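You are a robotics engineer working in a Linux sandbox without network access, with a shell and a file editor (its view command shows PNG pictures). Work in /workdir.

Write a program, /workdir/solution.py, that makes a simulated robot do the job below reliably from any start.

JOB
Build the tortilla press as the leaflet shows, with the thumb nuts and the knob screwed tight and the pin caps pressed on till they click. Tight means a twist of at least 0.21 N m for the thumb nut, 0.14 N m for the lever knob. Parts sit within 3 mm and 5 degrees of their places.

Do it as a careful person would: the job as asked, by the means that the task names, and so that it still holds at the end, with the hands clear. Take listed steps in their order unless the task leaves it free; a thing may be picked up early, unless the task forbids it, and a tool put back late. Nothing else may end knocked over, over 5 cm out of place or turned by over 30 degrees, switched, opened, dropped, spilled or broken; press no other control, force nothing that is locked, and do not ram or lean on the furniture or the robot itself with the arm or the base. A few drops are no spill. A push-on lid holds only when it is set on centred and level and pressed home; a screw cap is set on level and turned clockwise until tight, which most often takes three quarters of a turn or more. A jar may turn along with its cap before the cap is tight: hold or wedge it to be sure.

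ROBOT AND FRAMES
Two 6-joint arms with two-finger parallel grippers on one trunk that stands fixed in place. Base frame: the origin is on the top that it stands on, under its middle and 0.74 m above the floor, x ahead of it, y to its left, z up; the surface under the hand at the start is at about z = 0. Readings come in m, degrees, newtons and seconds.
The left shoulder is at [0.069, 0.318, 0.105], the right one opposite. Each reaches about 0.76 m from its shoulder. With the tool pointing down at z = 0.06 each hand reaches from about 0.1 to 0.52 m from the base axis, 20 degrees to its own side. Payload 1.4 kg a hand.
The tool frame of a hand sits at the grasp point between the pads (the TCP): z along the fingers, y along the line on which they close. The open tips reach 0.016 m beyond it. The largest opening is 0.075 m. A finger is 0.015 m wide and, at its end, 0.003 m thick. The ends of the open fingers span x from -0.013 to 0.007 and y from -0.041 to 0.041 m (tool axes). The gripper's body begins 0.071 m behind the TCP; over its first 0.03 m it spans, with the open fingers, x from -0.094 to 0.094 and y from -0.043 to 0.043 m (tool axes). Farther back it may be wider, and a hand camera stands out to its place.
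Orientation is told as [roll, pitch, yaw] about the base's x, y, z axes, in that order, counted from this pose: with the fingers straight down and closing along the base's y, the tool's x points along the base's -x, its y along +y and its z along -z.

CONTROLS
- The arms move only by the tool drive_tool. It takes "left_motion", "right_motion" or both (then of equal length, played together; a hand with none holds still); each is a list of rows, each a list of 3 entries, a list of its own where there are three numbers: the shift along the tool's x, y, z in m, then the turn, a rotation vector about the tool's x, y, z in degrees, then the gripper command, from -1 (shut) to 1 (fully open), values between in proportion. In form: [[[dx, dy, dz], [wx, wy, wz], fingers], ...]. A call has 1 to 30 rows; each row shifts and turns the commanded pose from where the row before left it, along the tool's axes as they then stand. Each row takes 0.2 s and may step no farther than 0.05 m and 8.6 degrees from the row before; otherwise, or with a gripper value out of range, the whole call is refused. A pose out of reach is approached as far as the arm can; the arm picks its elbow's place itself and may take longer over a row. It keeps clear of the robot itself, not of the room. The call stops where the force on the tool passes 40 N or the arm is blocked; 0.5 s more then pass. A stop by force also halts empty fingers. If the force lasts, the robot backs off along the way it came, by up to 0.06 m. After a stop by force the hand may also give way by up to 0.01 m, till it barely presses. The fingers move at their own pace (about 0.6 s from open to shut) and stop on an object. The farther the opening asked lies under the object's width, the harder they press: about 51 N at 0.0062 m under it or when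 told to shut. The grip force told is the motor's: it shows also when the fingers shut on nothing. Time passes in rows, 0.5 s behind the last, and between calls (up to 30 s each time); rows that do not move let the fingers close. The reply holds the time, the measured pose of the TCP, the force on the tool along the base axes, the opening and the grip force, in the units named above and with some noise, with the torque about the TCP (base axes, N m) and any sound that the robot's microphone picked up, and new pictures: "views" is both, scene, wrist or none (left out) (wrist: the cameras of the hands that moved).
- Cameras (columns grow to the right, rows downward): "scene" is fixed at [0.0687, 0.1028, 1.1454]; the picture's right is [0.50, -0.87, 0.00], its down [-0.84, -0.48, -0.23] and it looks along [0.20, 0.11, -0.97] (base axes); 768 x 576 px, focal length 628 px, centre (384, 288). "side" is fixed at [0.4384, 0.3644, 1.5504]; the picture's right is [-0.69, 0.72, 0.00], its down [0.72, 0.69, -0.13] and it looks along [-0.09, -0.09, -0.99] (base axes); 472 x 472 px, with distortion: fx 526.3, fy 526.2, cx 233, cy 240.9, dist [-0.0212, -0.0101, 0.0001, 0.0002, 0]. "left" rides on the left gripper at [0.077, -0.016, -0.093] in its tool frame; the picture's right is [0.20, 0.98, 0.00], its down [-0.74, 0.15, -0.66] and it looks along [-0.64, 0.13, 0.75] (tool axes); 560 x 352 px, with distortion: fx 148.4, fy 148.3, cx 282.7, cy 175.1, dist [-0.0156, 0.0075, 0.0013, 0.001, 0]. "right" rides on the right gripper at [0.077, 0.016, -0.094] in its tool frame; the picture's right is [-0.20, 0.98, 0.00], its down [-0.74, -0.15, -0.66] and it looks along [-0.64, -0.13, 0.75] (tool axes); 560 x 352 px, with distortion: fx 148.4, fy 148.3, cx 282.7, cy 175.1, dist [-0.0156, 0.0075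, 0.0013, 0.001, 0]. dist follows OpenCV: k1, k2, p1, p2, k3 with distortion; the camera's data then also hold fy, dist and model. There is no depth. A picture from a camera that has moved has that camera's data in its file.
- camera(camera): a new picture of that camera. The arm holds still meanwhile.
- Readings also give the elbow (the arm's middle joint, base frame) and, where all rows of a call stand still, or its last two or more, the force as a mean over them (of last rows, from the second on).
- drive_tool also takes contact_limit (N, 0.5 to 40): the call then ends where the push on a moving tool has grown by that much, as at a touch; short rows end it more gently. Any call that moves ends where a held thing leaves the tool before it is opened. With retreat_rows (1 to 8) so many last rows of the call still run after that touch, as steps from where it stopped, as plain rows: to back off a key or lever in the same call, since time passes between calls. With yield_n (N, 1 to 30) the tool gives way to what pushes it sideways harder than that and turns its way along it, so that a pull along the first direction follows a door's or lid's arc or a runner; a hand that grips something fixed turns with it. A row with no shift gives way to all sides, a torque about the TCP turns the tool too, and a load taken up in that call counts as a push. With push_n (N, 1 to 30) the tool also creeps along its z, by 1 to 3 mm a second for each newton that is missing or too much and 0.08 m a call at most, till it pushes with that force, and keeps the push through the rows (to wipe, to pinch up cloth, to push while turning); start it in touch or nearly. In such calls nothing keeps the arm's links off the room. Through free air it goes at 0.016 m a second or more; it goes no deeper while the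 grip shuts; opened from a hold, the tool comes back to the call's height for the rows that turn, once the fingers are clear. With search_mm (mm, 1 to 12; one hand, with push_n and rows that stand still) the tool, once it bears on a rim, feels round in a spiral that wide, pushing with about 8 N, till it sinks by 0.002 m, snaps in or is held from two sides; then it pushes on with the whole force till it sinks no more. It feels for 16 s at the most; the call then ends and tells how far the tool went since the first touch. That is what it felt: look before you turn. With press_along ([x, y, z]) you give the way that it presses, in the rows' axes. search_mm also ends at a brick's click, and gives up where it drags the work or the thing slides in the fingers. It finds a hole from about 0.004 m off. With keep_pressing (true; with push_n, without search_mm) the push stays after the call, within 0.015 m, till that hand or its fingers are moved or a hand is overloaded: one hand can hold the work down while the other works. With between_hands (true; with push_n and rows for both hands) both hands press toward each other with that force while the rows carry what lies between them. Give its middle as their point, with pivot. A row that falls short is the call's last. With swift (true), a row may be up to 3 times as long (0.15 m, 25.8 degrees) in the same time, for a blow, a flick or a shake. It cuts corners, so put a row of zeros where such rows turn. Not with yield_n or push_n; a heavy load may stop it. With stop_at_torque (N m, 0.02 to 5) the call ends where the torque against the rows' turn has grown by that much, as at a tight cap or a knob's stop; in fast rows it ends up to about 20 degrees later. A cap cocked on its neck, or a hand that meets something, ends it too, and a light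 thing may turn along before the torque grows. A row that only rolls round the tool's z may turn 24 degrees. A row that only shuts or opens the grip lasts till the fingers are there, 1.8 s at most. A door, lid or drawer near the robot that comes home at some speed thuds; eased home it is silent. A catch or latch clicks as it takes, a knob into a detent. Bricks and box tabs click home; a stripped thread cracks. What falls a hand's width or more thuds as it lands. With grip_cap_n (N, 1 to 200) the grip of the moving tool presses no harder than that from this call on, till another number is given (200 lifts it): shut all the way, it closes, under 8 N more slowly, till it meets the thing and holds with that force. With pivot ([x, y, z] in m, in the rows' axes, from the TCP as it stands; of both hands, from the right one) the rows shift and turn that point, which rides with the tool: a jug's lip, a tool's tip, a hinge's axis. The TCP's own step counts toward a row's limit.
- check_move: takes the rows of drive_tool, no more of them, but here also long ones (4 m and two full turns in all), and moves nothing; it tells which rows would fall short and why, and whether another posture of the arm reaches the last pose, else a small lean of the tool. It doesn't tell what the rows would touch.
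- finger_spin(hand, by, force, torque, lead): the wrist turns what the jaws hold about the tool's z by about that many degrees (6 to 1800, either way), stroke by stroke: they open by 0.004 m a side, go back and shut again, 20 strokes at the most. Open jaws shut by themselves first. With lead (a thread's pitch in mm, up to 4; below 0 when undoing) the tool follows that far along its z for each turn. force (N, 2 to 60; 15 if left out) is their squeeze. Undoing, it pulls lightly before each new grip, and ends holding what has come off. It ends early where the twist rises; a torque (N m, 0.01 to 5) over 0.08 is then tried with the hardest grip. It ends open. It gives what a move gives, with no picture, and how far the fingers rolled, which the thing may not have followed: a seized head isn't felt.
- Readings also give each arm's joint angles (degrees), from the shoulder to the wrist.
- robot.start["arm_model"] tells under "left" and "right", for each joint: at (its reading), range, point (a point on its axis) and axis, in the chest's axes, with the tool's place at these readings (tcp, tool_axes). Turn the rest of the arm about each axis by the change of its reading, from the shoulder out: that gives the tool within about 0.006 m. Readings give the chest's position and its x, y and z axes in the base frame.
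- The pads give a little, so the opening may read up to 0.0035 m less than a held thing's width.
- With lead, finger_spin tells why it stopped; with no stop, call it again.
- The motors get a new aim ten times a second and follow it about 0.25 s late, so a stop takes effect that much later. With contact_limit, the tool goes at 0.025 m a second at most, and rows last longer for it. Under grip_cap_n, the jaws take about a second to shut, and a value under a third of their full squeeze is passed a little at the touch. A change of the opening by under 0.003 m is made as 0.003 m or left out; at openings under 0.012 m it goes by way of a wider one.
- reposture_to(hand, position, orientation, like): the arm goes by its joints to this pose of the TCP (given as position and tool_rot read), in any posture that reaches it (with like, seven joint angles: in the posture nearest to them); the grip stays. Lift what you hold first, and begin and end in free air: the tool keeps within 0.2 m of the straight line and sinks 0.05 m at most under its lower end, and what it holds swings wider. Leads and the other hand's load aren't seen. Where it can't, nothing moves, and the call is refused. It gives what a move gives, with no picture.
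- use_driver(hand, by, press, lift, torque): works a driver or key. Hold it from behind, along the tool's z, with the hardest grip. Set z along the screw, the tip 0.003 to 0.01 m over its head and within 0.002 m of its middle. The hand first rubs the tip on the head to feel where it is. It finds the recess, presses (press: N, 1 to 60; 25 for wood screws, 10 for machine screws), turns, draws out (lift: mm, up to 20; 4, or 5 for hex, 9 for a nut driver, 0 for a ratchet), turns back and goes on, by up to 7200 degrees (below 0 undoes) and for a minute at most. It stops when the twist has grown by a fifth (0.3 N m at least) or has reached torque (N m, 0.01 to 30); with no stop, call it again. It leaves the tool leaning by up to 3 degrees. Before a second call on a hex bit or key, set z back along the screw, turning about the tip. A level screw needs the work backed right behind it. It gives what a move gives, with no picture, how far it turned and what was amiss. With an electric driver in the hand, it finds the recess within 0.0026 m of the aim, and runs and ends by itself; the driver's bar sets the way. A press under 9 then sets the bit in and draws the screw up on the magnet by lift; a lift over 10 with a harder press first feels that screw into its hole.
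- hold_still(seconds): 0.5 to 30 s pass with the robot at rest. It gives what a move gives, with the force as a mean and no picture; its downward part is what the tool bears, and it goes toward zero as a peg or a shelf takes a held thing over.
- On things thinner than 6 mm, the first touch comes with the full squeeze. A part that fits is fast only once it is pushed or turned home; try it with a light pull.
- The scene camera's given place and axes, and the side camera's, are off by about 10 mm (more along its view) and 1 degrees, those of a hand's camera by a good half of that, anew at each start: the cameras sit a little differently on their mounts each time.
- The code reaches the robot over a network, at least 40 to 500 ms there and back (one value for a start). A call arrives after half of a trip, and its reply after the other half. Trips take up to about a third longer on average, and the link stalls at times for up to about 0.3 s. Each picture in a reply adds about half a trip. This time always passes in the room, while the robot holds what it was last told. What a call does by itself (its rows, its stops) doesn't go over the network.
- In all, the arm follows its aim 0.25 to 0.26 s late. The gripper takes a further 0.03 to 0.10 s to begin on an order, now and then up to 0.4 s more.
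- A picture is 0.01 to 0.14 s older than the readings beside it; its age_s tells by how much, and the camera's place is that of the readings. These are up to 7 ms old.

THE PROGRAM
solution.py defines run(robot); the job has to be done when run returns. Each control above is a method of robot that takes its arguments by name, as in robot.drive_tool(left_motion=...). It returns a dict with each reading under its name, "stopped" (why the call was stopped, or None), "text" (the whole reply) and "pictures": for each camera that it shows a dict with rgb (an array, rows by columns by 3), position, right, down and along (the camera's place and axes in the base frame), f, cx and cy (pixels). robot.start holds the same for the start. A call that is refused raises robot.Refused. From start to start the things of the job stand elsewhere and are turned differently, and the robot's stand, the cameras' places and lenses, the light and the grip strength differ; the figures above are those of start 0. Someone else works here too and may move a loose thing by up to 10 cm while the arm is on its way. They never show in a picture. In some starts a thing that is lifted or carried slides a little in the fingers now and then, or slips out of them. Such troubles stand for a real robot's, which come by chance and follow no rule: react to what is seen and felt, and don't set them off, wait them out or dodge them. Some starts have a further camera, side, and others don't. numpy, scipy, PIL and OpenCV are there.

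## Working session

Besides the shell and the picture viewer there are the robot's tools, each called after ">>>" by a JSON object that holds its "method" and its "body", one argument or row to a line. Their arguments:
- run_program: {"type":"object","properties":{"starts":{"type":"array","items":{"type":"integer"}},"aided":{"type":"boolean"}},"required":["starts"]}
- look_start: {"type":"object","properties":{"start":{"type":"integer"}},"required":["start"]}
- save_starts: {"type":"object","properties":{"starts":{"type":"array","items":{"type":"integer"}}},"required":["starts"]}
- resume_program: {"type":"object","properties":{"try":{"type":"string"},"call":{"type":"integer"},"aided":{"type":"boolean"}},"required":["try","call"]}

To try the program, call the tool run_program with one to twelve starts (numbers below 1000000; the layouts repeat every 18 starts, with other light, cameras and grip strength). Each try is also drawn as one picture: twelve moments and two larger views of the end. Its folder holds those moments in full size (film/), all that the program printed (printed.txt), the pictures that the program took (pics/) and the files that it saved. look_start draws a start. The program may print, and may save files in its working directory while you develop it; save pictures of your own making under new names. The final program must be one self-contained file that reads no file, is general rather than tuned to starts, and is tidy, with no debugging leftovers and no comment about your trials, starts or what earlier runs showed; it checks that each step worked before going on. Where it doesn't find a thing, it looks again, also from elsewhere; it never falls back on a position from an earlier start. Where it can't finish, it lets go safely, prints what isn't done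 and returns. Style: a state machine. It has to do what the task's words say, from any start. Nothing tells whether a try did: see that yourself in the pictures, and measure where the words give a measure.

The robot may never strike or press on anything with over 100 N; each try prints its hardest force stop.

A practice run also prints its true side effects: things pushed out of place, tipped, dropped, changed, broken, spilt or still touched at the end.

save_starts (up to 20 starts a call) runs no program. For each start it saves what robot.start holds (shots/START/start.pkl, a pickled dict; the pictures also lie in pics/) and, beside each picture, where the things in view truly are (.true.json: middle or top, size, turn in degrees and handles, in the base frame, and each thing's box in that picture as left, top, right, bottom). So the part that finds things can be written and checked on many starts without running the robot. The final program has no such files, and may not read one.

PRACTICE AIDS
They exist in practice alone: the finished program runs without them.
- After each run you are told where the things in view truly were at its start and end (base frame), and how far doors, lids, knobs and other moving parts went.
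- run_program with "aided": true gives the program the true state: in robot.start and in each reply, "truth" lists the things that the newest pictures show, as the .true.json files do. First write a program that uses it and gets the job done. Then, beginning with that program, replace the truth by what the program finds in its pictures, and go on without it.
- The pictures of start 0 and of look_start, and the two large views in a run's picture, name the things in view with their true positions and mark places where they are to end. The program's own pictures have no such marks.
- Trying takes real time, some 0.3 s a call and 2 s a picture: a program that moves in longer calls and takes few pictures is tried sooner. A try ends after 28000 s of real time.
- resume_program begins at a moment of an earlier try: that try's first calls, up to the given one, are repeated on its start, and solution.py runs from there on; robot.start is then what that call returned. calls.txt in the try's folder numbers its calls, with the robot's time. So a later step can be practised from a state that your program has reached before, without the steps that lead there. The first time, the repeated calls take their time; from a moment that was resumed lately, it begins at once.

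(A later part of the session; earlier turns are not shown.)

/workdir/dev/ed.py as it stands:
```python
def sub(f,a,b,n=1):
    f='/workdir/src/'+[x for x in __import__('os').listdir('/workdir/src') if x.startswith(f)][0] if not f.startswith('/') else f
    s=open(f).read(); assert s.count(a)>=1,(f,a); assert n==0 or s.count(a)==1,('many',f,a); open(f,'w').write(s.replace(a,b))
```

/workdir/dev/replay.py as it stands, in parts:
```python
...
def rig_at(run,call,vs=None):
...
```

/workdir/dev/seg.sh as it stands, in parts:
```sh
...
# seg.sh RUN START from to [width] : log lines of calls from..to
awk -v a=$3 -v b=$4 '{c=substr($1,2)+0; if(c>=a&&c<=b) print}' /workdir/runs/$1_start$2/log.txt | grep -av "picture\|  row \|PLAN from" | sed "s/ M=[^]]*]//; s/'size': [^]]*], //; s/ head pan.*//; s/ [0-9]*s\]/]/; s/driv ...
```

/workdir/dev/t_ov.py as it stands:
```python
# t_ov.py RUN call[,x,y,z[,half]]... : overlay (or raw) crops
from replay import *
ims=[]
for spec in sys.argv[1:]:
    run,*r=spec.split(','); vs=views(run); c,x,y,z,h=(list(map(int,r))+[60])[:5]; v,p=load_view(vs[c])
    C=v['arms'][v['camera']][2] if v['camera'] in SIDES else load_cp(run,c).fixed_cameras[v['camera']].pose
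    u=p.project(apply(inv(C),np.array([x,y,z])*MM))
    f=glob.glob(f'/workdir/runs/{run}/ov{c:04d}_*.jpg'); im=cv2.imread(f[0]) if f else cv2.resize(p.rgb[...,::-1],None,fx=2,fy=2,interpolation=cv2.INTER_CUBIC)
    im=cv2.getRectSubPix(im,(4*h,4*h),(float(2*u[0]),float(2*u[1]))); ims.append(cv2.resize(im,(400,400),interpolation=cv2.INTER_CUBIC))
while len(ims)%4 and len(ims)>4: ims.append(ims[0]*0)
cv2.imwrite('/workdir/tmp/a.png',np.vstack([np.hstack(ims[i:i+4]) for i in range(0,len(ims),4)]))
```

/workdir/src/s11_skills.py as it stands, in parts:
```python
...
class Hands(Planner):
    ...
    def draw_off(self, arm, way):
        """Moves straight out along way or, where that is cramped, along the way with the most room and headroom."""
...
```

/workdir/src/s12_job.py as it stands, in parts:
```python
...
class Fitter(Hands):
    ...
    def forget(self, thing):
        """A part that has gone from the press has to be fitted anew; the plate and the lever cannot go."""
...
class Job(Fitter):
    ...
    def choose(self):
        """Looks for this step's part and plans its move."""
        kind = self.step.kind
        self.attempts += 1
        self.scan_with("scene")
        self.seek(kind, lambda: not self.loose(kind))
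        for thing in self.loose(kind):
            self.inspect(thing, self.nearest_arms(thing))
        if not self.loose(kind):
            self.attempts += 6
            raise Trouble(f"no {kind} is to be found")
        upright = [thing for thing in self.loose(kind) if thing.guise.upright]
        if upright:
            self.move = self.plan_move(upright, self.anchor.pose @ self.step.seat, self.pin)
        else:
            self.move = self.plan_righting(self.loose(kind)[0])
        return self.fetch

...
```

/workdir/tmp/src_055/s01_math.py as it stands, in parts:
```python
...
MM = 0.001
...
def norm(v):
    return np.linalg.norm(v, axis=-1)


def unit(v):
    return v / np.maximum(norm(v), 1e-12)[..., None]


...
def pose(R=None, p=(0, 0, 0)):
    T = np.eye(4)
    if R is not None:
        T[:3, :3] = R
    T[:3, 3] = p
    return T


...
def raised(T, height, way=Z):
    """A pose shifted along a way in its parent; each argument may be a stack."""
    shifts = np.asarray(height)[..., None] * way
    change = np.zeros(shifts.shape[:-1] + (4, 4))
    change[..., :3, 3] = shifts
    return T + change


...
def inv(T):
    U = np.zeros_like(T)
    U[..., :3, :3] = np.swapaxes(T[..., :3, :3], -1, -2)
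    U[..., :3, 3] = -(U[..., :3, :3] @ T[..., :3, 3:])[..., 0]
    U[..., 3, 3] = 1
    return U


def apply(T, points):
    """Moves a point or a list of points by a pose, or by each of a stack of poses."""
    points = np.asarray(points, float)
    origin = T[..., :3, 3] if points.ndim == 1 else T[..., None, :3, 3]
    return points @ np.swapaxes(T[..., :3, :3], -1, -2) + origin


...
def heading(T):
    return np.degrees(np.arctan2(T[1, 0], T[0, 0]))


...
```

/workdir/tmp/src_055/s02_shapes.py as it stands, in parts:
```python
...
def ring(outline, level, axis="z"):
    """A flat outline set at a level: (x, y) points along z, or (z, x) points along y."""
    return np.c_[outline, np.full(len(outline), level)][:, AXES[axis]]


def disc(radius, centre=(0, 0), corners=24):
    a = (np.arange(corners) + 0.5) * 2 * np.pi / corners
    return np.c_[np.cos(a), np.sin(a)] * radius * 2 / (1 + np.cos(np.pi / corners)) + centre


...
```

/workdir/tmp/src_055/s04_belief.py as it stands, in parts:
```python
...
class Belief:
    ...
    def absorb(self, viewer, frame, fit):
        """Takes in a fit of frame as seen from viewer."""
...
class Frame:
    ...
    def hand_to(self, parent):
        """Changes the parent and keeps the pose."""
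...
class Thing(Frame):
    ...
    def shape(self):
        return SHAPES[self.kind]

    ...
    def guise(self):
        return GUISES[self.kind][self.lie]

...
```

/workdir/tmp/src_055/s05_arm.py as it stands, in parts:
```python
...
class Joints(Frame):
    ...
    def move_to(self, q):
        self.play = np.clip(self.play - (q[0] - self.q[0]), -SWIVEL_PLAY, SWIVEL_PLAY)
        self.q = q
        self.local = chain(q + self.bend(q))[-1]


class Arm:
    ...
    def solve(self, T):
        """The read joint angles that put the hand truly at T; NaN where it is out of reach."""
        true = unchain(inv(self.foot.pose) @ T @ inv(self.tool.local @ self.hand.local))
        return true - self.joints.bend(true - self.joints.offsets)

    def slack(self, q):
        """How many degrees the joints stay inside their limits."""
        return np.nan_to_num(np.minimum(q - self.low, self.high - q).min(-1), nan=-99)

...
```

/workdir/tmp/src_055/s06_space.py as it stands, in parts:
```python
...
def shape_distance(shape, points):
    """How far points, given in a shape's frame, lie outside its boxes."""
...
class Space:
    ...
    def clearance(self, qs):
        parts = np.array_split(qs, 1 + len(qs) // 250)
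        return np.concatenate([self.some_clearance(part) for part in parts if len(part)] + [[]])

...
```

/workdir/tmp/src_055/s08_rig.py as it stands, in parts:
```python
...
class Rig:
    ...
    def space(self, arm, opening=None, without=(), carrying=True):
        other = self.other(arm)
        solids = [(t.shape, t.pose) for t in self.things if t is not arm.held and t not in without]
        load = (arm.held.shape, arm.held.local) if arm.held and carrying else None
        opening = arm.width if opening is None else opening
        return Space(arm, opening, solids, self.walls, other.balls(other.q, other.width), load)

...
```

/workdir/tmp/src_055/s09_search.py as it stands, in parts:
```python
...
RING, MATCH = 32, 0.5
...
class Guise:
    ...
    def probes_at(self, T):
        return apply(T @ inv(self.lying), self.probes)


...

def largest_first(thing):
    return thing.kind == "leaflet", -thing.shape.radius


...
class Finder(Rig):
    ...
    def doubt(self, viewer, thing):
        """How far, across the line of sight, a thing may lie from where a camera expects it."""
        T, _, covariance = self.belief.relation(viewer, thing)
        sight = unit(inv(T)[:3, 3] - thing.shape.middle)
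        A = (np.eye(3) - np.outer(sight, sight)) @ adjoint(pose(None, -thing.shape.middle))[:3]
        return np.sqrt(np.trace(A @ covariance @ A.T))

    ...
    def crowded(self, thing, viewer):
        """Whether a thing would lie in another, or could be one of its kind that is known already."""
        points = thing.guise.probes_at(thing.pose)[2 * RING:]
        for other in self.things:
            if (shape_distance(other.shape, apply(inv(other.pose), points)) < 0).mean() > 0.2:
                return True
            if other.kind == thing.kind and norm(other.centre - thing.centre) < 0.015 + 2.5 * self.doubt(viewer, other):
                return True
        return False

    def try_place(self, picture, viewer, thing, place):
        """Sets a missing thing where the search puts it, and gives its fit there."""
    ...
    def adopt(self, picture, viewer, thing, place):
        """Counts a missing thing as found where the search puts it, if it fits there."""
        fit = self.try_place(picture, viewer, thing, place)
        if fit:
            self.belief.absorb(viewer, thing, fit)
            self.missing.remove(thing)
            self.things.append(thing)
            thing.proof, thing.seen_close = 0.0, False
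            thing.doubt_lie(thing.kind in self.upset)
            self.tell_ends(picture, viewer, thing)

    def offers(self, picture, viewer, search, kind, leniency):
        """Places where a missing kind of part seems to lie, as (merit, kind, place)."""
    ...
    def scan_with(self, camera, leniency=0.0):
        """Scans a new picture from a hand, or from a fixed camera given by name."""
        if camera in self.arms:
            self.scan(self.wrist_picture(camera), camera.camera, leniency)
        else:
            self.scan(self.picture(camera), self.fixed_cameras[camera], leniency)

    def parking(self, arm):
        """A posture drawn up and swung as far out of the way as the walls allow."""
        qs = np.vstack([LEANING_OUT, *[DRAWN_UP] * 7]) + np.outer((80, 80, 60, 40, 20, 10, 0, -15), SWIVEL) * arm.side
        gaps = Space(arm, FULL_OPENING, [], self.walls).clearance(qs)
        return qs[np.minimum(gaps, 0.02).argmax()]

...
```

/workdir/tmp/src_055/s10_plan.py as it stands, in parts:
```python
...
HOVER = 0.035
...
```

View /workdir/runs/055_start112/film.png

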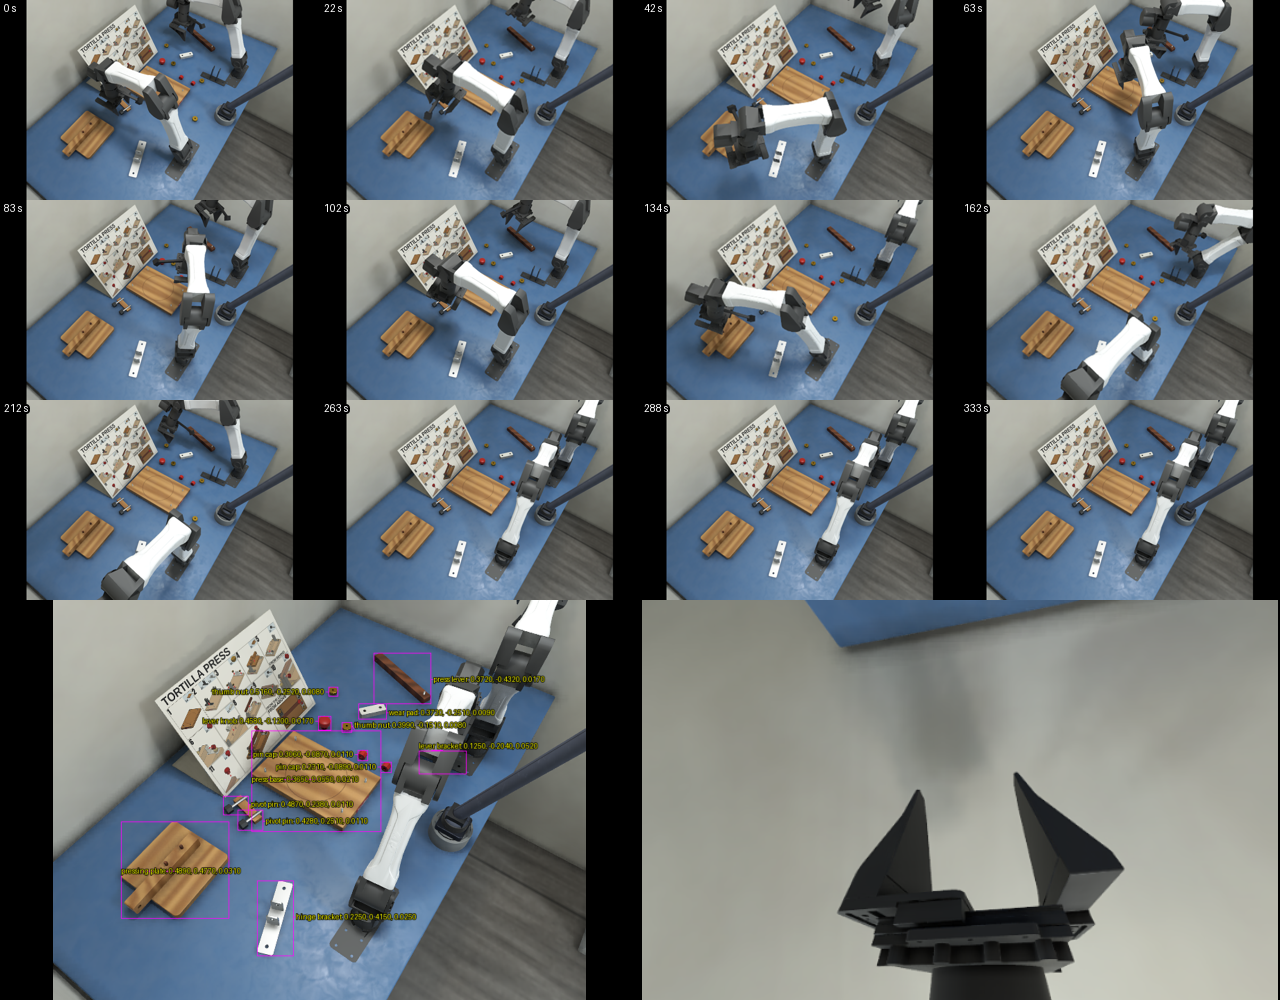

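```bash
cd /workdir; cat src/s06*
```

```text
# ---------------------------------------------------------------------------------------------
# Keeping clear of things
# ---------------------------------------------------------------------------------------------

SIGHT = 0.04
ROOMY = 0.015
JOINT_PACE = np.array([1.6, 1.6, 1.3, 1, 1, 1])
WALL_WAYS = np.array([X, Y, -Y])
LINK_BALL_COUNT = sum(map(len, LINK_BALLS.values()))


def shape_distance(shape, points):
    """How far points, given in a shape's frame, lie outside its boxes."""
    nearest = np.full(len(points), np.inf)
    for middle, half, rounding in shape.boxes:
        x, y, z = (np.abs(points - middle) - half + (rounding, rounding, 0)).T
        flat = np.hypot(np.maximum(x, 0), np.maximum(y, 0)) + np.minimum(np.maximum(x, y), 0) - rounding
        outside = np.hypot(np.maximum(flat, 0), np.maximum(z, 0))
        nearest = np.minimum(nearest, outside + np.minimum(np.maximum(flat, z), 0))
    return nearest


def shape_clearance(shape, T, centres, radii):
    """The gap between a shape at T and each of a stack of ball sets, up to SIGHT."""
    gaps = np.full(len(centres), SIGHT)
    local = apply(inv(T), centres)
    beyond = np.abs(local - shape.middle) - (shape.high - shape.low) / 2
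    sets, balls = np.nonzero(np.maximum(np.maximum(beyond[..., 0], beyond[..., 1]), beyond[..., 2])
                             < radii + SIGHT)
    np.minimum.at(gaps, sets, shape_distance(shape, local[sets, balls]) - radii[balls])
    return gaps


class Space:
    """What one arm has to keep clear of.

    solids: (shape, pose) pairs. load: the (shape, pose in the hand) of what is carried.
    walls: how far they stand along WALL_WAYS. other: the other arm's balls.
    """

    def __init__(self, arm, opening, solids, walls, other=None, load=None):
        self.arm, self.opening, self.walls, self.other, self.load = arm, opening, walls, other, load
        self.solids = solids + [(STAND, np.eye(4))]
        self.skeleton = np.vstack([apply(T, shape.skeleton) for shape, T in self.solids])

    def clearance(self, qs):
        parts = np.array_split(qs, 1 + len(qs) // 250)
        return np.concatenate([self.some_clearance(part) for part in parts if len(part)] + [[]])

    def some_clearance(self, qs):
        centres, radii = self.arm.balls(qs, self.opening)
        gaps = np.full(len(qs), SIGHT)
        if self.load:
            shape, seat = self.load
            held = self.arm.frames(qs)[-1] @ seat
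            load, none = apply(held, shape.skeleton), np.zeros(len(shape.skeleton))
            centres, radii = np.concatenate([centres, load], 1), np.r_[radii, none]
            gaps = shape_clearance(STAND, np.eye(4), load, none + ROOMY)
            offsets = self.skeleton - apply(held, shape.middle)[:, None]
            sets, points = np.nonzero((offsets ** 2).sum(-1) < (shape.radius + SIGHT) ** 2)
            local = np.einsum("ni,nij->nj", offsets[sets, points], held[sets, :3, :3]) + shape.middle
            np.minimum.at(gaps, sets, shape_distance(shape, local))
        gaps = np.minimum(gaps, (centres[..., 2] - radii).min(1))
        gaps = np.minimum(gaps, (self.walls - centres @ WALL_WAYS.T - radii[:, None]).min((1, 2)))
        low, high = centres.min((0, 1)) - 0.1, centres.max((0, 1)) + 0.1
        for shape, T in self.solids:
            middle = apply(T, shape.middle)
            if norm(middle - np.clip(middle, low, high)) < shape.radius:
                first = 2 if shape is STAND else 0
                gaps = np.minimum(gaps, shape_clearance(shape, T, centres[:, first:], radii[first:]))
        far_balls = slice(LINK_BALL_COUNT, None)
        for i in range(4):
            own = norm(centres[:, far_balls] - centres[:, i:i + 1]) - radii[far_balls] - radii[i]
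            gaps = np.minimum(gaps, own.min(1))
        if self.other:
            gaps = np.minimum(gaps, ball_clearance(centres, radii, *self.other))
        return gaps

    def zone_gap(self, qs):
        """How far the hand, where it is read to be, keeps from the zones round the arms' feet."""
        balls = self.arm.hand_balls(self.opening)[len(PALM_BALLS):]
        centres = apply(self.arm.as_read(qs), balls[:, :3])
        return np.min([shape_clearance(FOOT_ZONE, mount, centres, balls[:, 3]) for mount in MOUNTS.values()], 0)

    def rate(self, poses, ways, length):
        """A cost for standing at each of poses and leaving it along its way; inf if impossible."""
        distances = (0, 0.004, length / 2, length)
        stops = raised(poses.reshape(-1, 1, 4, 4), distances, np.reshape(ways, (-1, 1, 3)))
        qs = self.arm.solve(stops)
        slack = self.arm.slack(qs).min(1)
        slack[np.nan_to_num(np.abs(np.diff(qs, axis=1)).max((1, 2))) > 30] = -99
        costs = np.full(len(stops), np.inf)
        good = np.flatnonzero(slack > 1.5)
        gaps = self.clearance(qs[good].reshape(-1, 6)).reshape(len(good), len(distances))
        cramped = 3 * (1 - np.minimum(gaps[:, 1:].min(1) / 0.008, 1)) ** 2
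        strained = 2 * (1 - np.minimum(slack[good] / 10, 1)) ** 2 + 0.3 * (qs[good, 0, 5] / 90) ** 2
        barred = 5 * ramp(np.minimum(self.zone_gap(qs[good, 0]), self.zone_gap(qs[good, -1])), 0.02, -0.015)
        costs[good] = np.where(gaps.min(1) > 0.3 * MM, cramped + strained + barred, np.inf)
        for mishap in self.arm.mishaps:
            errors = inv(mishap) @ stops[:, 0]
            costs += 3 * ramp(norm(errors[:, :3, 3]), 0.09, 0.04) * ramp(np.trace(errors, axis1=1, axis2=2), 3.7, 4)
        return costs.reshape(poses.shape[:-2])

    def nudged(self, q, way):
        """Joint angles near q with the hand shifted by about way."""
        for _ in range(3):
            J = body_jacobian(q) * np.r_[1, 1, 1, 0.05, 0.05, 0.05][:, None]
            J[:, (q > self.arm.high - 3) | (q < self.arm.low + 3)] = 0
            wanted = np.r_[way @ chain(q)[-1][:3, :3] / 3, 0, 0, 0]
            q = q + np.linalg.solve(J.T @ J + 2e-7 * np.eye(6), J.T @ wanted)
            q = np.clip(q, self.arm.low + 2, self.arm.high - 2)
        return q

    def route(self, start, goal):
        """A list of joint angles from start to goal through free air, or None."""
        ends = np.array([start, goal])
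        end_gaps, end_zone_gaps = self.clearance(ends) - 0.5 * MM, self.zone_gap(ends) - 1 * MM
        end_points = self.arm.frames(ends)[-1][:, :3, 3]
        if end_gaps[1] < -1.5 * MM:
            return None

        def passable(qs, margin):
            away = norm(self.arm.frames(qs)[-1][:, None, :3, 3] - end_points)
            return ((self.clearance(qs) >= np.minimum((end_gaps + 0.12 * away).min(1), margin))
                    & (self.zone_gap(qs) >= np.minimum((end_zone_gaps + 0.2 * away).min(1), margin + 0.01)))

        line = start + np.outer((0, 0.15, 0.35, 0.5, 0.65, 0.85, 1), goal - start)
        nodes = [self.nudged(q, Z * height) for q in line for height in (0.025, 0.055, 0.09, 0.14, 0.2)]
        nodes += [self.nudged(q, np.r_[aside, height]) for q in ends[np.minimum(end_gaps, end_zone_gaps) < ROOMY]
                  for far in (0.045, 0.1) for aside in disc(far, corners=8) for height in (0.006, 0.04)]
        random = np.random.default_rng(0)
        for margin, extra in ((ROOMY, 0), (ROOMY / 2, 60), (ROOMY / 3, 200), (ROOMY / 6, 200), (ROOMY / 20, 0)):
            scattered = np.array(nodes)[random.integers(len(nodes), size=extra)]
            scattered = scattered + random.normal(0, 1, (extra, 6)) * (12, 12, 12, 18, 18, 25)
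            vias = np.vstack([nodes, scattered[self.arm.slack(scattered) > 2]])
            path = self.search(np.vstack([ends, vias[passable(vias, margin)]]),
                               lambda qs: passable(qs, margin).all())
            if path is not None:
                return path
        return None

    def search(self, nodes, passable):
        """The shortest passable way from the first node to the second; edges are tried lazily."""
        heights = self.arm.frames(nodes)[-1][:, 2, 3]
        lengths = norm((nodes[:, None] - nodes) * JOINT_PACE)
        costs = lengths ** 1.1 * (1 + (8 if self.load else 1) * np.maximum.outer(heights, heights)) + 15
        tried = np.zeros(costs.shape, bool)
        for _ in range(150):
            before = dijkstra(costs, indices=0, return_predecessors=True)[1]
            if before[1] < 0:
                return None
            order = [1]
            while order[0] != 0:
                order.insert(0, before[order[0]])
            for a, b in zip(order, order[1:]):
                if not tried[a, b]:
                    tried[a, b] = tried[b, a] = True
                    if not passable(np.linspace(nodes[a], nodes[b], int(lengths[a, b] / 2) + 3)):
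                        costs[a, b] = costs[b, a] = 0
                        break
            else:
                return nodes[order]
        return None


def ball_clearance(centres, radii, others, other_radii):
    """The gap between each of a stack of ball sets and one further set, up to SIGHT."""
    gaps = np.full(len(centres), SIGHT)
    low = (others - other_radii[:, None]).min(0) - SIGHT
    high = (others + other_radii[:, None]).max(0) + SIGHT
    sets, balls = np.nonzero(norm(centres - np.clip(centres, low, high)) < radii)
    if len(sets):
        between_balls = cdist(centres[sets, balls], others) - other_radii
        np.minimum.at(gaps, sets, between_balls.min(1) - radii[balls])
    return gaps
```

```bash
cd /workdir; grep -v -E '   see (base|plate|rest|pad|pin|knob|nut|cap|leaflet|hinge|lever)|picture|SCAN' runs/055_start112/log.txt | awk -F'[[ ]' '$2>=72' | sed -E 's/head pan.*//; s/ M=\[[^]]*\]//; s/ +/ /g' | cut -c1-200 | head -60
```

```text
[72 205s] drive_tool l n=7 p=[118.01 645.39 230.79] lag=[ 1.19 -1.82 -1.66] dq=[-0.04 -0.33 0.78 -0.24 -0.49 0.24] F=[0.4, 4.9, 2.4] w=75.0/0.0 
[73 209s] drive_tool r n=19 p=[ 493.26 -266.15 81.63] lag=[ 0.57 -0.3 0.95] dq=[ 0.08 -0.02 -0.18 0.05 -0.37 0.21] F=[-5.7, -1.0, -2.3] w=75.0/0.0 
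[75 212s] hold_still {'seconds': 0.5} 
[75 212s] CHECKPOINT survey done=0
[75 212s] STATE choose lever bracket
[76 212s] see fork OK 0.65/130 d [ 0. 0. 0. 0. -0. 0.] sd [0.34 0.2 0.42 0.08 0.07 0.12] 0.05s
[76 212s] MOVE left 0.55 [ 158.49 -189.75 45.86] way [0. 0. 1.] grip [ 1. -0. 77. -174. 0. 47.] 1.4s
[76 212s] STATE fetch lever bracket
[77 218s] drive_tool r n=19 p=[ 99.76 -531.57 314.15] lag=[ 0.82 -1.14 1.68] dq=[ 0.02 0.29 -0.52 0.03 0.22 -0.14] F=[1.7, -1.0, 4.5] w=75.0/0.1 
[78 225s] drive_tool l n=30 p=[ 268.07 -135.09 159.5 ] lag=[1.64 1.24 1.45] dq=[ 0.14 0.22 -0.74 0.7 0.35 -0.19] F=[-2.8, 5.5, -3.2] w=51.0/0.1 
[79 227s] drive_tool l n=5 p=[ 160.16 -187.77 114.99] lag=[0.05 0.57 3.15] dq=[-0.02 -0.26 -0.26 0.37 0.04 0.3 ] F=[0.5, -3.1, 1.9] w=51.0/0.2 
[80 228s] see fork OK 0.60/429 0.60/428 0.60/430 d [0.1 0.6 0.2 0.1 0. 0. ] sd [0.29 0.21 0.35 0.11 0.11 0.13] 0.26s
[81 232s] drive_tool l n=14 p=[ 159.05 -188.05 104.64] lag=[ 0.58 0.66 -0.16] dq=[ 0.05 -0.06 0.11 0.02 0.1 -0.06] F=[-0.3, 1.5, -0.7] w=51.0/0.0 
[82 233s] see fork OK 0.59/442 0.59/439 0.59/440 d [ 0.1 -0.4 0.2 0. 0. 0. ] sd [0.24 0.2 0.28 0.09 0.11 0.12] 0.28s
[83 235s] drive_tool l n=4 p=[ 158.67 -190.19 83.26] lag=[ 0.26 -1.53 3.4 ] dq=[-0.02 0.07 -0.8 0.55 0.24 -0.1 ] F=[0.1, -0.1, 1.0] w=51.0/0.0 
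[84 238s] drive_tool l n=14 p=[ 158.12 -190.53 76.03] lag=[-0.29 -1.86 -0.75] dq=[-0.02 0.3 -0.26 -0.09 0.05 -0.12] F=[0.3, -0.8, -0.5] w=51.0/0.1 
[85 242s] drive_tool l n=14 p=[ 157.72 -187.97 78.15] lag=[-0.69 0.74 1.35] dq=[-0.09 0.07 -0.27 0.25 0.12 -0.08] F=[-0.2, 1.7, -0.7] w=51.0/0.2 
[86 246s] drive_tool l n=14 p=[ 157.24 -188.81 76.16] lag=[-0.39 0.04 -0.65] dq=[-0.06 0.1 -0.1 0.06 -0.09 0.01] F=[0.2, 0.6, -0.3] w=51.0/0.1 
[87 247s] drive_tool l n=2 p=[ 157.07 -188.92 76.14] lag=[ 0.22 0.01 -0.13] dq=[-0. 0.23 -0.34 0.28 -0.15 -0.01] F=[-0.4, 3.5, -0.6] w=37.6/50.1 {'grip_cap_n': 200} 
[88 249s] drive_tool l n=7 p=[ 126.93 -201.81 82.09] lag=[0.42 0.08 0.93] dq=[ 0.08 1.2 0.32 1.63 -0.39 0.35] F=[0.9, 2.6, -3.6] w=37.6/49.5 
[89 250s] see fork MOVED 0.38/489 0.41/482 0.41/492 d [ 2. -0.3 3.7 0. -4.7 0.2] sd [0.89 0.33 0.84 0.25 0.84 0.31] 0.29s
[89 250s] STATE fit lever bracket
[89 250s] TROUBLE no free way for the left arm
[89 250s] STATE recover lever bracket
[90 261s] drive_tool l n=2 p=[ 126.45 -202.11 82.38] lag=[-0.09 -0.22 1.24] dq=[ 0.05 1.27 0.14 1.76 -0.47 0.33] F=[-0.2, 2.3, -3.7] w=37.6/49.6 
[91 262s] see fork OK 0.41/499 0.42/491 0.42/494 d [ 0.5 -0. 0.4 0. -0.5 -0. ] sd [0.7 0.25 0.61 0.19 0.61 0.23] 0.27s
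[92 262s] STATE put_away lever bracket
[92 262s] STATE set_down lever bracket
[92 262s] TROUBLE no free way for the left arm
[92 262s] STATE recover lever bracket
[93 268s] drive_tool l n=2 p=[ 126.33 -202.39 82.61] lag=[-0.19 -0.56 1.46] dq=[ 0.04 1.23 0.18 1.65 -0.48 0.31] F=[0.3, 1.2, -3.8] w=37.6/50.2 
[94 270s] see fork OK 0.41/494 0.41/492 0.41/498 d [ 0.3 0. 0.2 0. -0.3 -0. ] sd [0.61 0.22 0.52 0.16 0.51 0.2 ] 0.32s
[95 270s] STATE put_away lever bracket
[95 270s] STATE set_down lever bracket
[95 270s] TROUBLE no free way for the left arm
[95 270s] STATE recover lever bracket
[96 278s] drive_tool l n=2 p=[ 126.32 -202.49 82.61] lag=[-0.17 -0.66 1.46] dq=[-0. 1.24 0.16 1.64 -0.36 0.27] F=[0.2, 1.1, -3.7] w=37.6/49.8 
[97 279s] see fork OK 0.41/497 0.41/502 0.41/492 d [ 0.2 0. 0.2 0. -0.2 -0. ] sd [0.54 0.2 0.46 0.14 0.44 0.18] 0.24s
[98 279s] STATE put_away lever bracket
[98 279s] STATE set_down lever bracket
[98 279s] TROUBLE no free way for the left arm
[98 279s] STATE recover lever bracket
[99 286s] drive_tool l n=2 p=[ 126.21 -202.59 82.51] lag=[-0.27 -0.76 1.37] dq=[-0.02 1.27 0.15 1.63 -0.35 0.26] F=[-0.2, 1.4, -3.7] w=37.6/50.1 
[100 287s] see fork OK 0.41/501 0.41/494 0.42/492 d [ 0.1 0. 0.1 0. -0.1 -0. ] sd [0.5 0.18 0.41 0.13 0.4 0.16] 0.30s
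[101 287s] STATE put_away lever bracket
[101 287s] STATE set_down lever bracket
[101 287s] TROUBLE no free way for the left arm
[101 287s] STATE recover lever bracket
[102 298s] drive_tool l n=2 p=[ 126.2 -202.69 82.5 ] lag=[-0.27 -0.82 1.35] dq=[-0.02 1.4 -0.09 1.84 -0.34 0.26] F=[-1.1, 1.7, -3.3] w=37.6/50.1 
[103 299s] see fork OK 0.40/498 0.40/500 0.41/494 d [ 0.1 0. 0.1 0. -0.1 -0. ] sd [0.46 0.17 0.38 0.12 0.36 0.15] 0.34s
[104 299s] STATE put_away lever bracket
[104 299s] STATE set_down lever bracket
[104 299s] TROUBLE no free way for the left arm
[104 299s] STATE recover lever bracket
[105 311s] drive_tool l n=2 p=[ 126.2 -202.71 82.3 ] lag=[-0.17 -0.82 1.15] dq=[-0.01 1.4 -0.05 1.8 -0.34 0.27] F=[-0.8, 0.3, -3.3] w=37.6/49.8 
[106 312s] see fork OK 0.40/497 0.41/494 0.41/494 d [ 0.1 0. 0.1 0. -0.1 -0. ] sd [0.44 0.17 0.36 0.11 0.34 0.14] 0.34s
[107 312s] STATE put_away lever bracket
[107 312s] STATE set_down lever bracket
[107 312s] TROUBLE no free way for the left arm
[107 312s] STATE recover lever bracket
```

```bash
cd /workdir/dev; export OMP_NUM_THREADS=1; grep -n "def draw_stand" -A14 ../src/s02*; cat > t_do.py <<'EOF'
from replay import *
job,v,p=rig_at('055_start112',82); arm=job.arms[0]
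fork=[t for t in job.things if t.kind=='fork'][0]
grip=pose(Rotation.from_rotvec(np.radians([-174,0,47])).as_matrix(),np.array([1,0,77])*MM)
q=arm.solve(raised(arm.hand.pose,-0.0285)); arm.joints.move_to(q); arm.aim=q; arm.width=0.0376
job.arms[1].joints.move_to(job.parking(job.arms[1])); job.arms[1].aim=job.arms[1].q
fork.hand_to(arm.hand); arm.held=fork
print(arm.q.round(),arm.hand.pose[:3,3],fork.pose.round(3))
aside = [unit(ring(disc(1, corners=8), slope)) for slope in (1, 0.15)]
ways = np.vstack([Z, Z, -arm.hand.pose[:3, 2], *aside])
poses = raised(arm.hand.pose, np.linspace(0, HOVER, 8)[1:], ways[:, None])
qs = arm.solve(np.concatenate([poses, raised(poses[:, -1:], 0.03)], 1))
for w,q in zip(ways,qs):
    ok=arm.slack(q)>0
    print(w.round(2),(job.space(arm).clearance(q[ok])/MM).round(1),(job.space(arm,carrying=False,without=[fork]).clearance(q[ok])/MM).round(0),arm.slack(q).round())
EOF
python t_do.py
```

```text
241:def draw_stand(low, high):
242-    """The robot's fixed parts in the base frame, with the plates of the arms' feet between two heights."""
243-    shape = Shape(20).lathe([(52, 0), (52, 115)]).lathe([(25, 115), (25, 400)], (-8, 0))
244-    shape.prism(oblong(-120, 20, -60, 60), 400, 700)
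245-    for y in (-300, 300):
246-        shape.prism(oblong(22, 98, y - 103, y + 103), low, high)
247-        shape.lathe([(45, 0), (45, 110)], (60, y))
248-    return shape
249-
250-
251-SHAPES = {
252-    "base": draw_base().done(),
253-    "fork": draw_bracket(73, FORK_STUD_Y, FORK_HOLE_Z, sharp=95).done(),
254-    "hinge": draw_bracket(83.9, HINGE_STUD_Y, HINGE_HOLE_Z).done(),
255-    "plate": draw_plate().done(),
[-76.  34. -16.  46.  -4.  10.] [ 0.159  -0.188   0.0761] [[-0.059 -0.998  0.     0.158]
 [ 0.998 -0.059  0.    -0.19 ]
 [-0.     0.     1.     0.   ]
 [ 0.     0.     0.     1.   ]]
[0. 0. 1.] [ -4.   -4.   -3.8  -8.7 -13.7 -18.7 -19.5 -15.3] [30. 29. 28. 27. 26. 26. 25. 22.] [41. 40. 39. 38. 37. 35. 34. 27.]
[0. 0. 1.] [ -4.   -4.   -3.8  -8.7 -13.7 -18.7 -19.5 -15.3] [30. 29. 28. 27. 26. 26. 25. 22.] [41. 40. 39. 38. 37. 35. 34. 27.]
[-0.03  0.5   0.87] [ -6.3  -5.6  -4.1  -6.  -10.3 -14.3 -11.9 -11.9] [32. 32. 32. 33. 34. 35. 34. 28.] [42. 41. 40. 40. 39. 39. 38. 31.]
[0.67 0.28 0.69] [-2.9 -2.1 -2.7 -2.6 -4.6 -4.6 -2.4 -2.6] [34. 36. 39. 40. 40. 40. 40. 40.] [42. 41. 40. 39. 39. 38. 37. 30.]
[0.28 0.67 0.69] [-4.7 -6.3 -8.1 -6.5 -4.1 -4.2 -2.3 -2.5] [34. 36. 38. 40. 40. 40. 40. 40.] [42. 42. 41. 41. 40. 40. 39. 32.]
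[-0.28  0.67  0.69] [-7.4 -7.4 -3.9 -4.  -5.7 -7.1 -5.8 -6.1] [32. 32. 32. 33. 32. 31. 29. 22.] [42. 42. 42. 41. 41. 41. 40. 33.]
[-0.67  0.28  0.69] [ -5.6  -4.2  -4.5  -4.7  -6.   -9.5 -12.9 -19.7] [29. 27. 24. 22. 20. 15. 11.  2.] [42. 41. 41. 41. 40. 40. 39. 32.]
[-0.67 -0.28  0.69] [ -2.9  -1.7  -2.   -5.7  -9.4 -12.9 -16.3 -26.1] [28. 23. 19. 15. 10.  6.  3. -2.] [41. 41. 40. 39. 38. 37. 36. 29.]
[-0.28 -0.67  0.69] [ -1.   -3.6  -6.1  -5.9  -9.4 -12.9 -16.3 -26. ] [28. 24. 20. 16. 12.  9.  5.  6.] [41. 40. 39. 37. 36. 35. 33. 25.]
[ 0.28 -0.67  0.69] [ -1.   -3.8  -2.6  -3.   -6.   -9.5 -12.9 -18.1] [30. 28. 26. 25. 24. 23. 23. 24.] [41. 40. 38. 37. 35. 34. 32. 24.]
[ 0.67 -0.28  0.69] [-2.4 -0.5 -1.1 -2.5 -5.  -5.9 -4.3 -4.5] [33. 33. 34. 35. 37. 39. 40. 40.] [41. 40. 39. 38. 36. 35. 34. 26.]
[0.91 0.38 0.14] [-1.6 -1.8 -2.5 -3.2 -4.4 -7.9 -5.4  6.8] [36. 40. 40. 40. 40. 40. 40. 40.] [42. 42. 42. 42. 42. 41. 41. 34.]
[0.38 0.91 0.14] [-4.1 -1.9 -2.5 -3.2 -0.2 -0.  -0.7  6.5] [36. 40. 40. 40. 40. 40. 40. 40.] [43. 43. 43. 44. 44. 44. 44. 38.]
[-0.38  0.91  0.14] [-7.9 -7.6 -3.7 -3.2 -0.7 -0.  -0.7  2.6] [33. 35. 36. 36. 36. 37. 37. 25.] [43. 43. 44. 44. 45. 45. 46. 39.]
[-0.91  0.38  0.14] [ -6.2  -1.8  -2.5  -3.2  -3.9  -4.6  -1.8 -16.1] [30. 28. 25. 21. 18. 15. 11. -1.] [43. 43. 43. 43. 44. 44. 44. 37.]
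[-0.91 -0.38  0.14] [ -2.4  -1.5  -1.2  -1.6  -0.9  -1.   -2.1 -23.7] [28. 23. 18. 14.  9.  3. -2. -7.] [42. 42. 42. 41. 41. 41. 40. 33.]
[-0.38 -0.91  0.14] [ -1.6  -5.2  -4.3  -3.2  -3.9  -3.2  -2.4 -25.9] [28. 24. 20. 15. 11.  7.  3. -2.] [41. 41. 40. 39. 38. 37. 36. 29.]
[ 0.38 -0.91  0.14] [ -1.8  -2.9  -1.7  -3.2  -3.9  -4.6  -3.  -14.5] [31. 30. 29. 28. 27. 26. 26. 23.] [41. 40. 39. 38. 37. 36. 34. 25.]
[ 0.91 -0.38  0.14] [-1.8 -1.5 -1.2 -1.6 -3.3 -7.7 -4.9  4.2] [34. 36. 39. 40. 40. 40. 40. 40.] [42. 41. 40. 39. 39. 38. 37. 30.]
```

```bash
cd /workdir/dev; export OMP_NUM_THREADS=1; grep -E 'SCAN found \[\(|FORGET' ../runs/055_start112/log.txt | cut -c1-330; grep -E 'see pin' ../runs/055_start112/log.txt | cut -c1-45 | tr '\n' ';' | sed 's/    see pin//g; s/d \[[^;]*//g' | cut -c1-2500; cat > t_do2.py <<'EOF'
from replay import *
job,v,p=rig_at('055_start112',82)
fork=[t for t in job.things if t.kind=='fork'][0]
for t in job.things:
    if t.kind=='pin':
        pts=t.guise.probes_at(t.pose)[2*RING:]; d=shape_distance(fork.shape,apply(inv(fork.pose),pts))
        print(t.centre,heading(t.pose),(d<0).mean(),d.min(),t.seen_close)
print(fork.shape.boxes)
EOF
python t_do2.py; python t_ov.py 055_start112,80,158,-190,10,90 055_start112,41,158,-190,10,60
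```

```text
[3 3s] SCAN found [('plate', [494.0, 473.0]), ('pad', [371.0, -258.0]), ('hinge', [230.0, 412.0]), ('lever', [369.0, -439.0]), ('nut', [199.0, -137.0]), ('nut', [114.0, 95.0]), ('nut', [399.0, -156.0]), ('nut', [515.0, -260.0]), ('knob', [458.0, -126.0]), ('cap', [231.0, -90.0]), ('cap', [306.0, -92.0]), ('pin', [173.0, -170.0])
[4 3s] SCAN found [('leaflet', [612.0, 27.0])] missing ['base', 'fork', 'rest'] 1.1s
[7 16s] SCAN found [('rest', [462.0, 235.0])] missing ['base', 'fork'] 0.8s
[19 44s] SCAN found [('base', [370.0, 54.0])] missing ['fork'] 1.5s
[41 100s] FORGET pin [ 176.72 -166.65   11.18]
[41 100s] SCAN found [('fork', [159.0, -190.0])] missing ['pin'] 0.8s
[42 100s] SCAN found [('pin', [436.0, 250.0])] missing [] 1.9s
[4 3s] NO 0.13/23 ;[4 3s] NO 0.20/23 ;[10 23s] NO 0.14/62 ;[10 23s] NO 0.12/71 ;[11 23s] OK 0.25/60 ;[11 23s] OK 0.27/58 ;[12 23s] NO 0.12/23 ;[12 23s] NO 0.18/25 ;[18 44s] NO 0.13/90 ;[18 44s] NO 0.08/104 ;[19 44s] OK 0.25/60 ;[19 44s] OK 0.27/58 ;[20 44s] NO 0.12/23 ;[20 44s] NO 0.18/25 ;[22 54s] OK 0.21/71 ;[22 54s] NO 0.16/74 ;[25 62s] OK 0.25/57 ;[25 62s] OK 0.26/55 ;[26 62s] NO 0.14/23 ;[26 62s] NO 0.19/25 ;[31 72s] OK 0.25/60 ;[31 72s] OK 0.26/59 ;[32 72s] NO 0.13/23 ;[32 72s] NO 0.20/25 ;[34 82s] NO 0.11/23 ;[34 82s] NO 0.02/14 ;[35 82s] NO 0.07/8 ;[36 82s] NO 0.13/23 ;[36 82s] OK 0.20/25 ;[41 100s] NO 0.11/82 ;[41 100s] NO 0.08/78 ;[45 113s] OK 0.55/39 ;[48 125s] OK 0.54/19 ;[53 139s] OK 0.31/63 ;[60 163s] NO 0.11/7 ;[76 212s] OK 0.48/46 ;[92 262s] OK 0.48/46 ;[95 270s] OK 0.48/46 ;[98 279s] OK 0.49/46 ;[101 287s] OK 0.48/46 ;[104 299s] OK 0.48/46 ;[107 312s] OK 0.48/46 ;[110 321s] OK 0.48/46 ;
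[ 0.1979 -0.1939  0.0112] 94.20622789879685 0.4166666666666667 -0.0018279056324765983 False
[0.4353 0.2495 0.0112] -11.721920872344725 0.0 0.4445633422459423 True
[(array([0.    , 0.    , 0.0023]), array([0.018 , 0.073 , 0.0017]), 0.0), (array([ 0.    , -0.0168,  0.0475]), array([0.0138, 0.0019, 0.0435]), 0.0), (array([0.    , 0.0168, 0.0475]), array([0.0138, 0.0019, 0.0435]), 0.0)]
```

View /workdir/tmp/a.png

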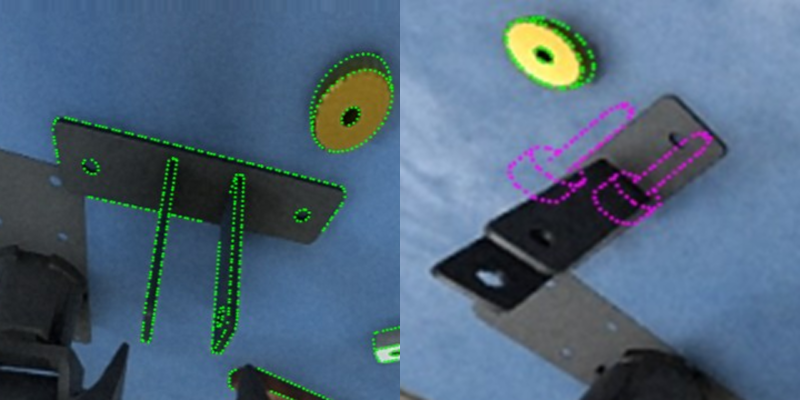

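```bash
cd /workdir/dev; export OMP_NUM_THREADS=1; python - <<'EOF'
from ed import *
sub('s09','''        points = thing.guise.probes_at(thing.pose)[2 * RING:]
        for other in self.things:
            if (shape_distance(other.shape, apply(inv(other.pose), points)) < 0).mean() > 0.2:
                return True
            if other.kind == thing.kind and norm(other.centre - thing.centre) < 0.015 + 2.5 * self.doubt(viewer, other):
                return True
        return False
''','''        return any(lies_in(thing, other) or other.kind == thing.kind
                   and norm(other.centre - thing.centre) < 0.015 + 2.5 * self.doubt(viewer, other)
                   for other in self.things)
''')
sub('s09','''def largest_first(thing):''','''def lies_in(thing, other, gap=0.0):
    """Whether a good part of a thing is inside another, or within a gap of it."""
    points = thing.guise.probes_at(inv(other.pose) @ thing.pose)[2 * RING:]
    return (shape_distance(other.shape, points) < gap).mean() > 0.2


def largest_first(thing):''')
sub('s09','''        """Counts a missing thing as found where the search puts it, if it fits there."""
        fit = self.try_place(picture, viewer, thing, place)
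        if fit:
            self.belief.absorb(viewer, thing, fit)
''','''        """Counts a missing thing as found where the search puts it, if it fits there.

        What was only glimpsed in that place was a piece of this thing.
        """
        fit = self.try_place(picture, viewer, thing, place)
        if fit:
            self.belief.absorb(viewer, thing, fit)
            for other in list(self.things):
                if other.parent is None and not other.seen_close and lies_in(other, thing, 0.002):
                    self.forget(other)
''')
sub('s12','''                self.scan_with("scene")
                return self.put_away
''','''                self.scan_with("scene")
                if self.space(arm).clearance(arm.q[None])[0] < 0:
                    self.draw_off(arm, Z)
                return self.put_away
''')
EOF
cd ..; f(){ grep -v -E 'picture|SCAN' runs/055_start$1/log.txt | grep -B$3 -A$4 -m$5 "TROUBLE $2" | sed -E 's/head pan.*//; s/ M=\[[^]]*\]//; s/ +/ /g; s/ sd \[.*//' | cut -c1-230; }; f 117 "the left hand met" 22 3 2
```

```text
[669 1806s] drive_tool l n=14 p=[ 343.27 -160.48 45.31] lag=[-0.74 1.69 -2.28] dq=[-0.12 -0.45 1.31 -0.4 -0.05 0.1 ] F=[2.7, -3.6, 0.3] w=41.6/0.0 
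[670 1809s] drive_tool l n=14 p=[ 342.74 -162.55 48.25] lag=[-1.34 -0.21 0.92] dq=[-0.16 -0.52 1.15 -0.24 -0.33 -0.16] F=[1.6, -3.8, 0.8] w=41.6/0.1 
[671 1810s] see pad MOVED 0.31/165 0.75/158 0.76/158 d [-4.9 -1.3 0.6 -0. 0. 0.2]
[672 1812s] drive_tool l n=4 p=[ 349.13 -172.15 24.06] lag=[-1.09 0.43 0.45] dq=[-0.2 -1.34 2.7 -1.02 -0.38 -0.08] F=[1.3, -2.1, -0.4] w=41.6/0.3 
[673 1815s] drive_tool l n=14 p=[ 351.55 -171.3 19.62] lag=[ 0.19 1.35 -1.15] dq=[-0.14 -1.01 2.37 -0.82 -0.04 -0. ] F=[5.3, -9.0, 2.1] w=41.6/0.1 
[674 1819s] drive_tool l n=14 p=[ 350.81 -172.5 19.69] lag=[-1.21 -0.15 -0.95] dq=[-0.22 -1.67 3.85 -1.73 -0.17 -0.25] F=[-4.5, 8.1, -1.8] w=41.6/0.1 the left upper arm leant on something, up to 14 N
[675 1822s] drive_tool l n=14 p=[ 353.9 -178.23 42.03] lag=[ 2.49 -4.85 22.85] dq=[-0.12 -2.99 1.89 -1.3 -0.55 -0.14] F=[-1.1, 1.6, 0.9] w=41.6/0.0 stopped in row 11 (left hand): the arm was blocked (upper arm on something outside
[675 1822s] PLAN from [-60.5 63.1 -60.4 61.6 -0.5 -2.5] now [-60.3 62.4 -63.7 62.8 -0.8 -2.2]
[675 1822s] row 1 [-59.5 66.7 -66.5 62.6 -1.8 -3.6] [ 347. -202. 35.]
[675 1822s] row 2 [-60.8 64.2 -64.8 65.5 1.1 -0.7] [ 337. -191. 46.]
[675 1822s] row 3 [-59.6 66.5 -66.4 62.9 -1.5 -3.3] [ 346. -201. 36.]
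[675 1822s] row 4 [-60.7 64.4 -64.9 65.3 0.9 -0.9] [ 338. -192. 45.]
[675 1822s] row 5 [-59.7 66.3 -66.2 63.1 -1.3 -3.1] [ 345. -200. 36.]
[675 1822s] row 6 [-60.6 64.6 -65.1 65.1 0.7 -1.1] [ 339. -193. 44.]
[675 1822s] row 7 [-59.8 66.1 -66.1 63.3 -1.1 -2.9] [ 345. -200. 37.]
[675 1822s] row 8 [-60.5 64.8 -65.2 64.8 0.4 -1.4] [ 340. -194. 43.]
[675 1822s] row 9 [-59.9 65.9 -66. 63.6 -0.8 -2.6] [ 344. -199. 38.]
[675 1822s] row 10 [-60.4 65. -65.3 64.6 0.2 -1.6] [ 340. -195. 42.]
[675 1822s] row 11 [-60. 65.7 -65.8 63.8 -0.6 -2.4] [ 343. -198. 39.]
[675 1822s] row 12 [-60.3 65.2 -65.5 64.4 -0. -1.8] [ 341. -196. 41.]
[675 1822s] row 13 [-60.1 65.5 -65.7 64. -0.4 -2.2] [ 342. -197. 40.]
[675 1822s] row 14 [-60.2 65.4 -65.6 64.1 -0.3 -2.1] [ 342. -197. 40.]
[675 1822s] TROUBLE the left hand met something
[675 1822s] STATE recover wear pad
[676 1822s] reposture_to l n=0 p=[ 352.73 -176.44 35.09] lag=[-1.3 1.6 -7.5] dq=[-0.02 0.4 0.67 -0.07 -0.08 0.05] F=[3.9, -5.7, 0.1] w=41.6/0.0 the left upper arm leant on something, up to 14 N
[677 1829s] drive_tool l n=30 p=[363.6 554.74 204.71] lag=[ 0.4 -0.76 1.74] dq=[-0.06 0.05 -0.49 0.35 -0.2 0.22] F=[5.5, 5.5, 4.5] w=41.6/0.1 
--
[909 2419s] see base MOVED 0.45/1321 0.47/1316 0.49/1317 d [-2.1 0.5 -0.4 0.5 0.1 -0.4]
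[909 2419s] see lever OK 0.54/558 d [ 1. -0.4 0.2 0. 0.3 -0.3]
[909 2419s] see knob OK 0.50/78 d [ 1. -0.3 -0.3 0. 0.2 0. ]
[910 2424s] drive_tool l n=17 p=[448.67 79.69 174.47] lag=[ 23.76 -13.32 13.9 ] dq=[-0.16 -1.2 -0.28 -6.29 0.2 -0.09] F=[0.9, -0.8, 0.5] w=48.9/0.1 
[911 2425s] drive_tool l n=16 p=[444.53 81.46 173.39] lag=[ 19.26 -12.22 12.5 ] dq=[ -0.29 -2.57 0.56 -10.33 0.29 -0.32] F=[-4.0, 1.7, -0.7] w=48.9/0.0 left hand out of reach, approached as far as the arm can: row 2 (row 2: joint 
[911 2425s] PLAN from [-30.6 30. -37.2 80.8 14.1 -80.3] now [-30.8 29.4 -36.2 81. 14.2 -80.5]
[911 2425s] row 1 [-30.5 31.5 -37. 88.2 13.9 -80.2] [421. 85. 169.]
[911 2425s] row 2 [-30.6 31.7 -36.9 89.7 13.9 -80.2] [414. 88. 166.]
[911 2425s] row 3 [-29.8 33.3 -37.6 92.8 12.4 -81.7] [408. 93. 158.]
[911 2425s] row 4 [-31.2 30.8 -35.9 90. 15.3 -78.8] [410. 91. 168.]
[911 2425s] row 5 [-29.9 33.1 -37.5 92.6 12.6 -81.4] [408. 93. 159.]
[911 2425s] row 6 [-31.1 31. -36. 90.2 15. -79. ] [409. 91. 167.]
[911 2425s] row 7 [-30.1 32.9 -37.3 92.4 12.8 -81.2] [408. 92. 160.]
[911 2425s] row 8 [-31. 31.2 -36.2 90.4 14.8 -79.3] [409. 91. 166.]
[911 2425s] row 9 [-30.2 32.7 -37.2 92.2 13.1 -81. ] [408. 92. 161.]
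[911 2425s] row 10 [-30.9 31.4 -36.3 90.7 14.6 -79.5] [409. 91. 166.]
[911 2425s] row 11 [-30.3 32.5 -37.1 91.9 13.3 -80.8] [408. 92. 161.]
[911 2425s] row 12 [-30.8 31.6 -36.4 90.9 14.3 -79.7] [409. 92. 165.]
[911 2425s] row 13 [-30.4 32.3 -36.9 91.7 13.5 -80.5] [408. 92. 162.]
[911 2425s] row 14 [-30.6 31.8 -36.6 91.1 14.1 -79.9] [409. 92. 164.]
[911 2425s] row 15 [-30.5 32.1 -36.8 91.5 13.8 -80.3] [409. 92. 163.]
[911 2425s] row 16 [-30.5 32. -36.7 91.3 13.9 -80.2] [409. 92. 163.]
[911 2425s] TROUBLE the left hand met something
[911 2425s] STATE recover knob
[912 2426s] reposture_to l n=0 p=[446.74 80.85 175.3 ] lag=[2.6 0.1 2.3] dq=[ 0.1 -0.06 -0.28 -0.4 0.2 0.17] F=[-6.4, 3.2, -5.1] w=49.1/0.0 
[913 2432s] drive_tool l n=25 p=[136.66 598.86 210.53] lag=[-0.91 0.38 -2.66] dq=[ 0.06 0.21 0.34 -0.15 0.21 -0.03] F=[1.4, 2.9, 1.9] w=49.1/0.0 
```

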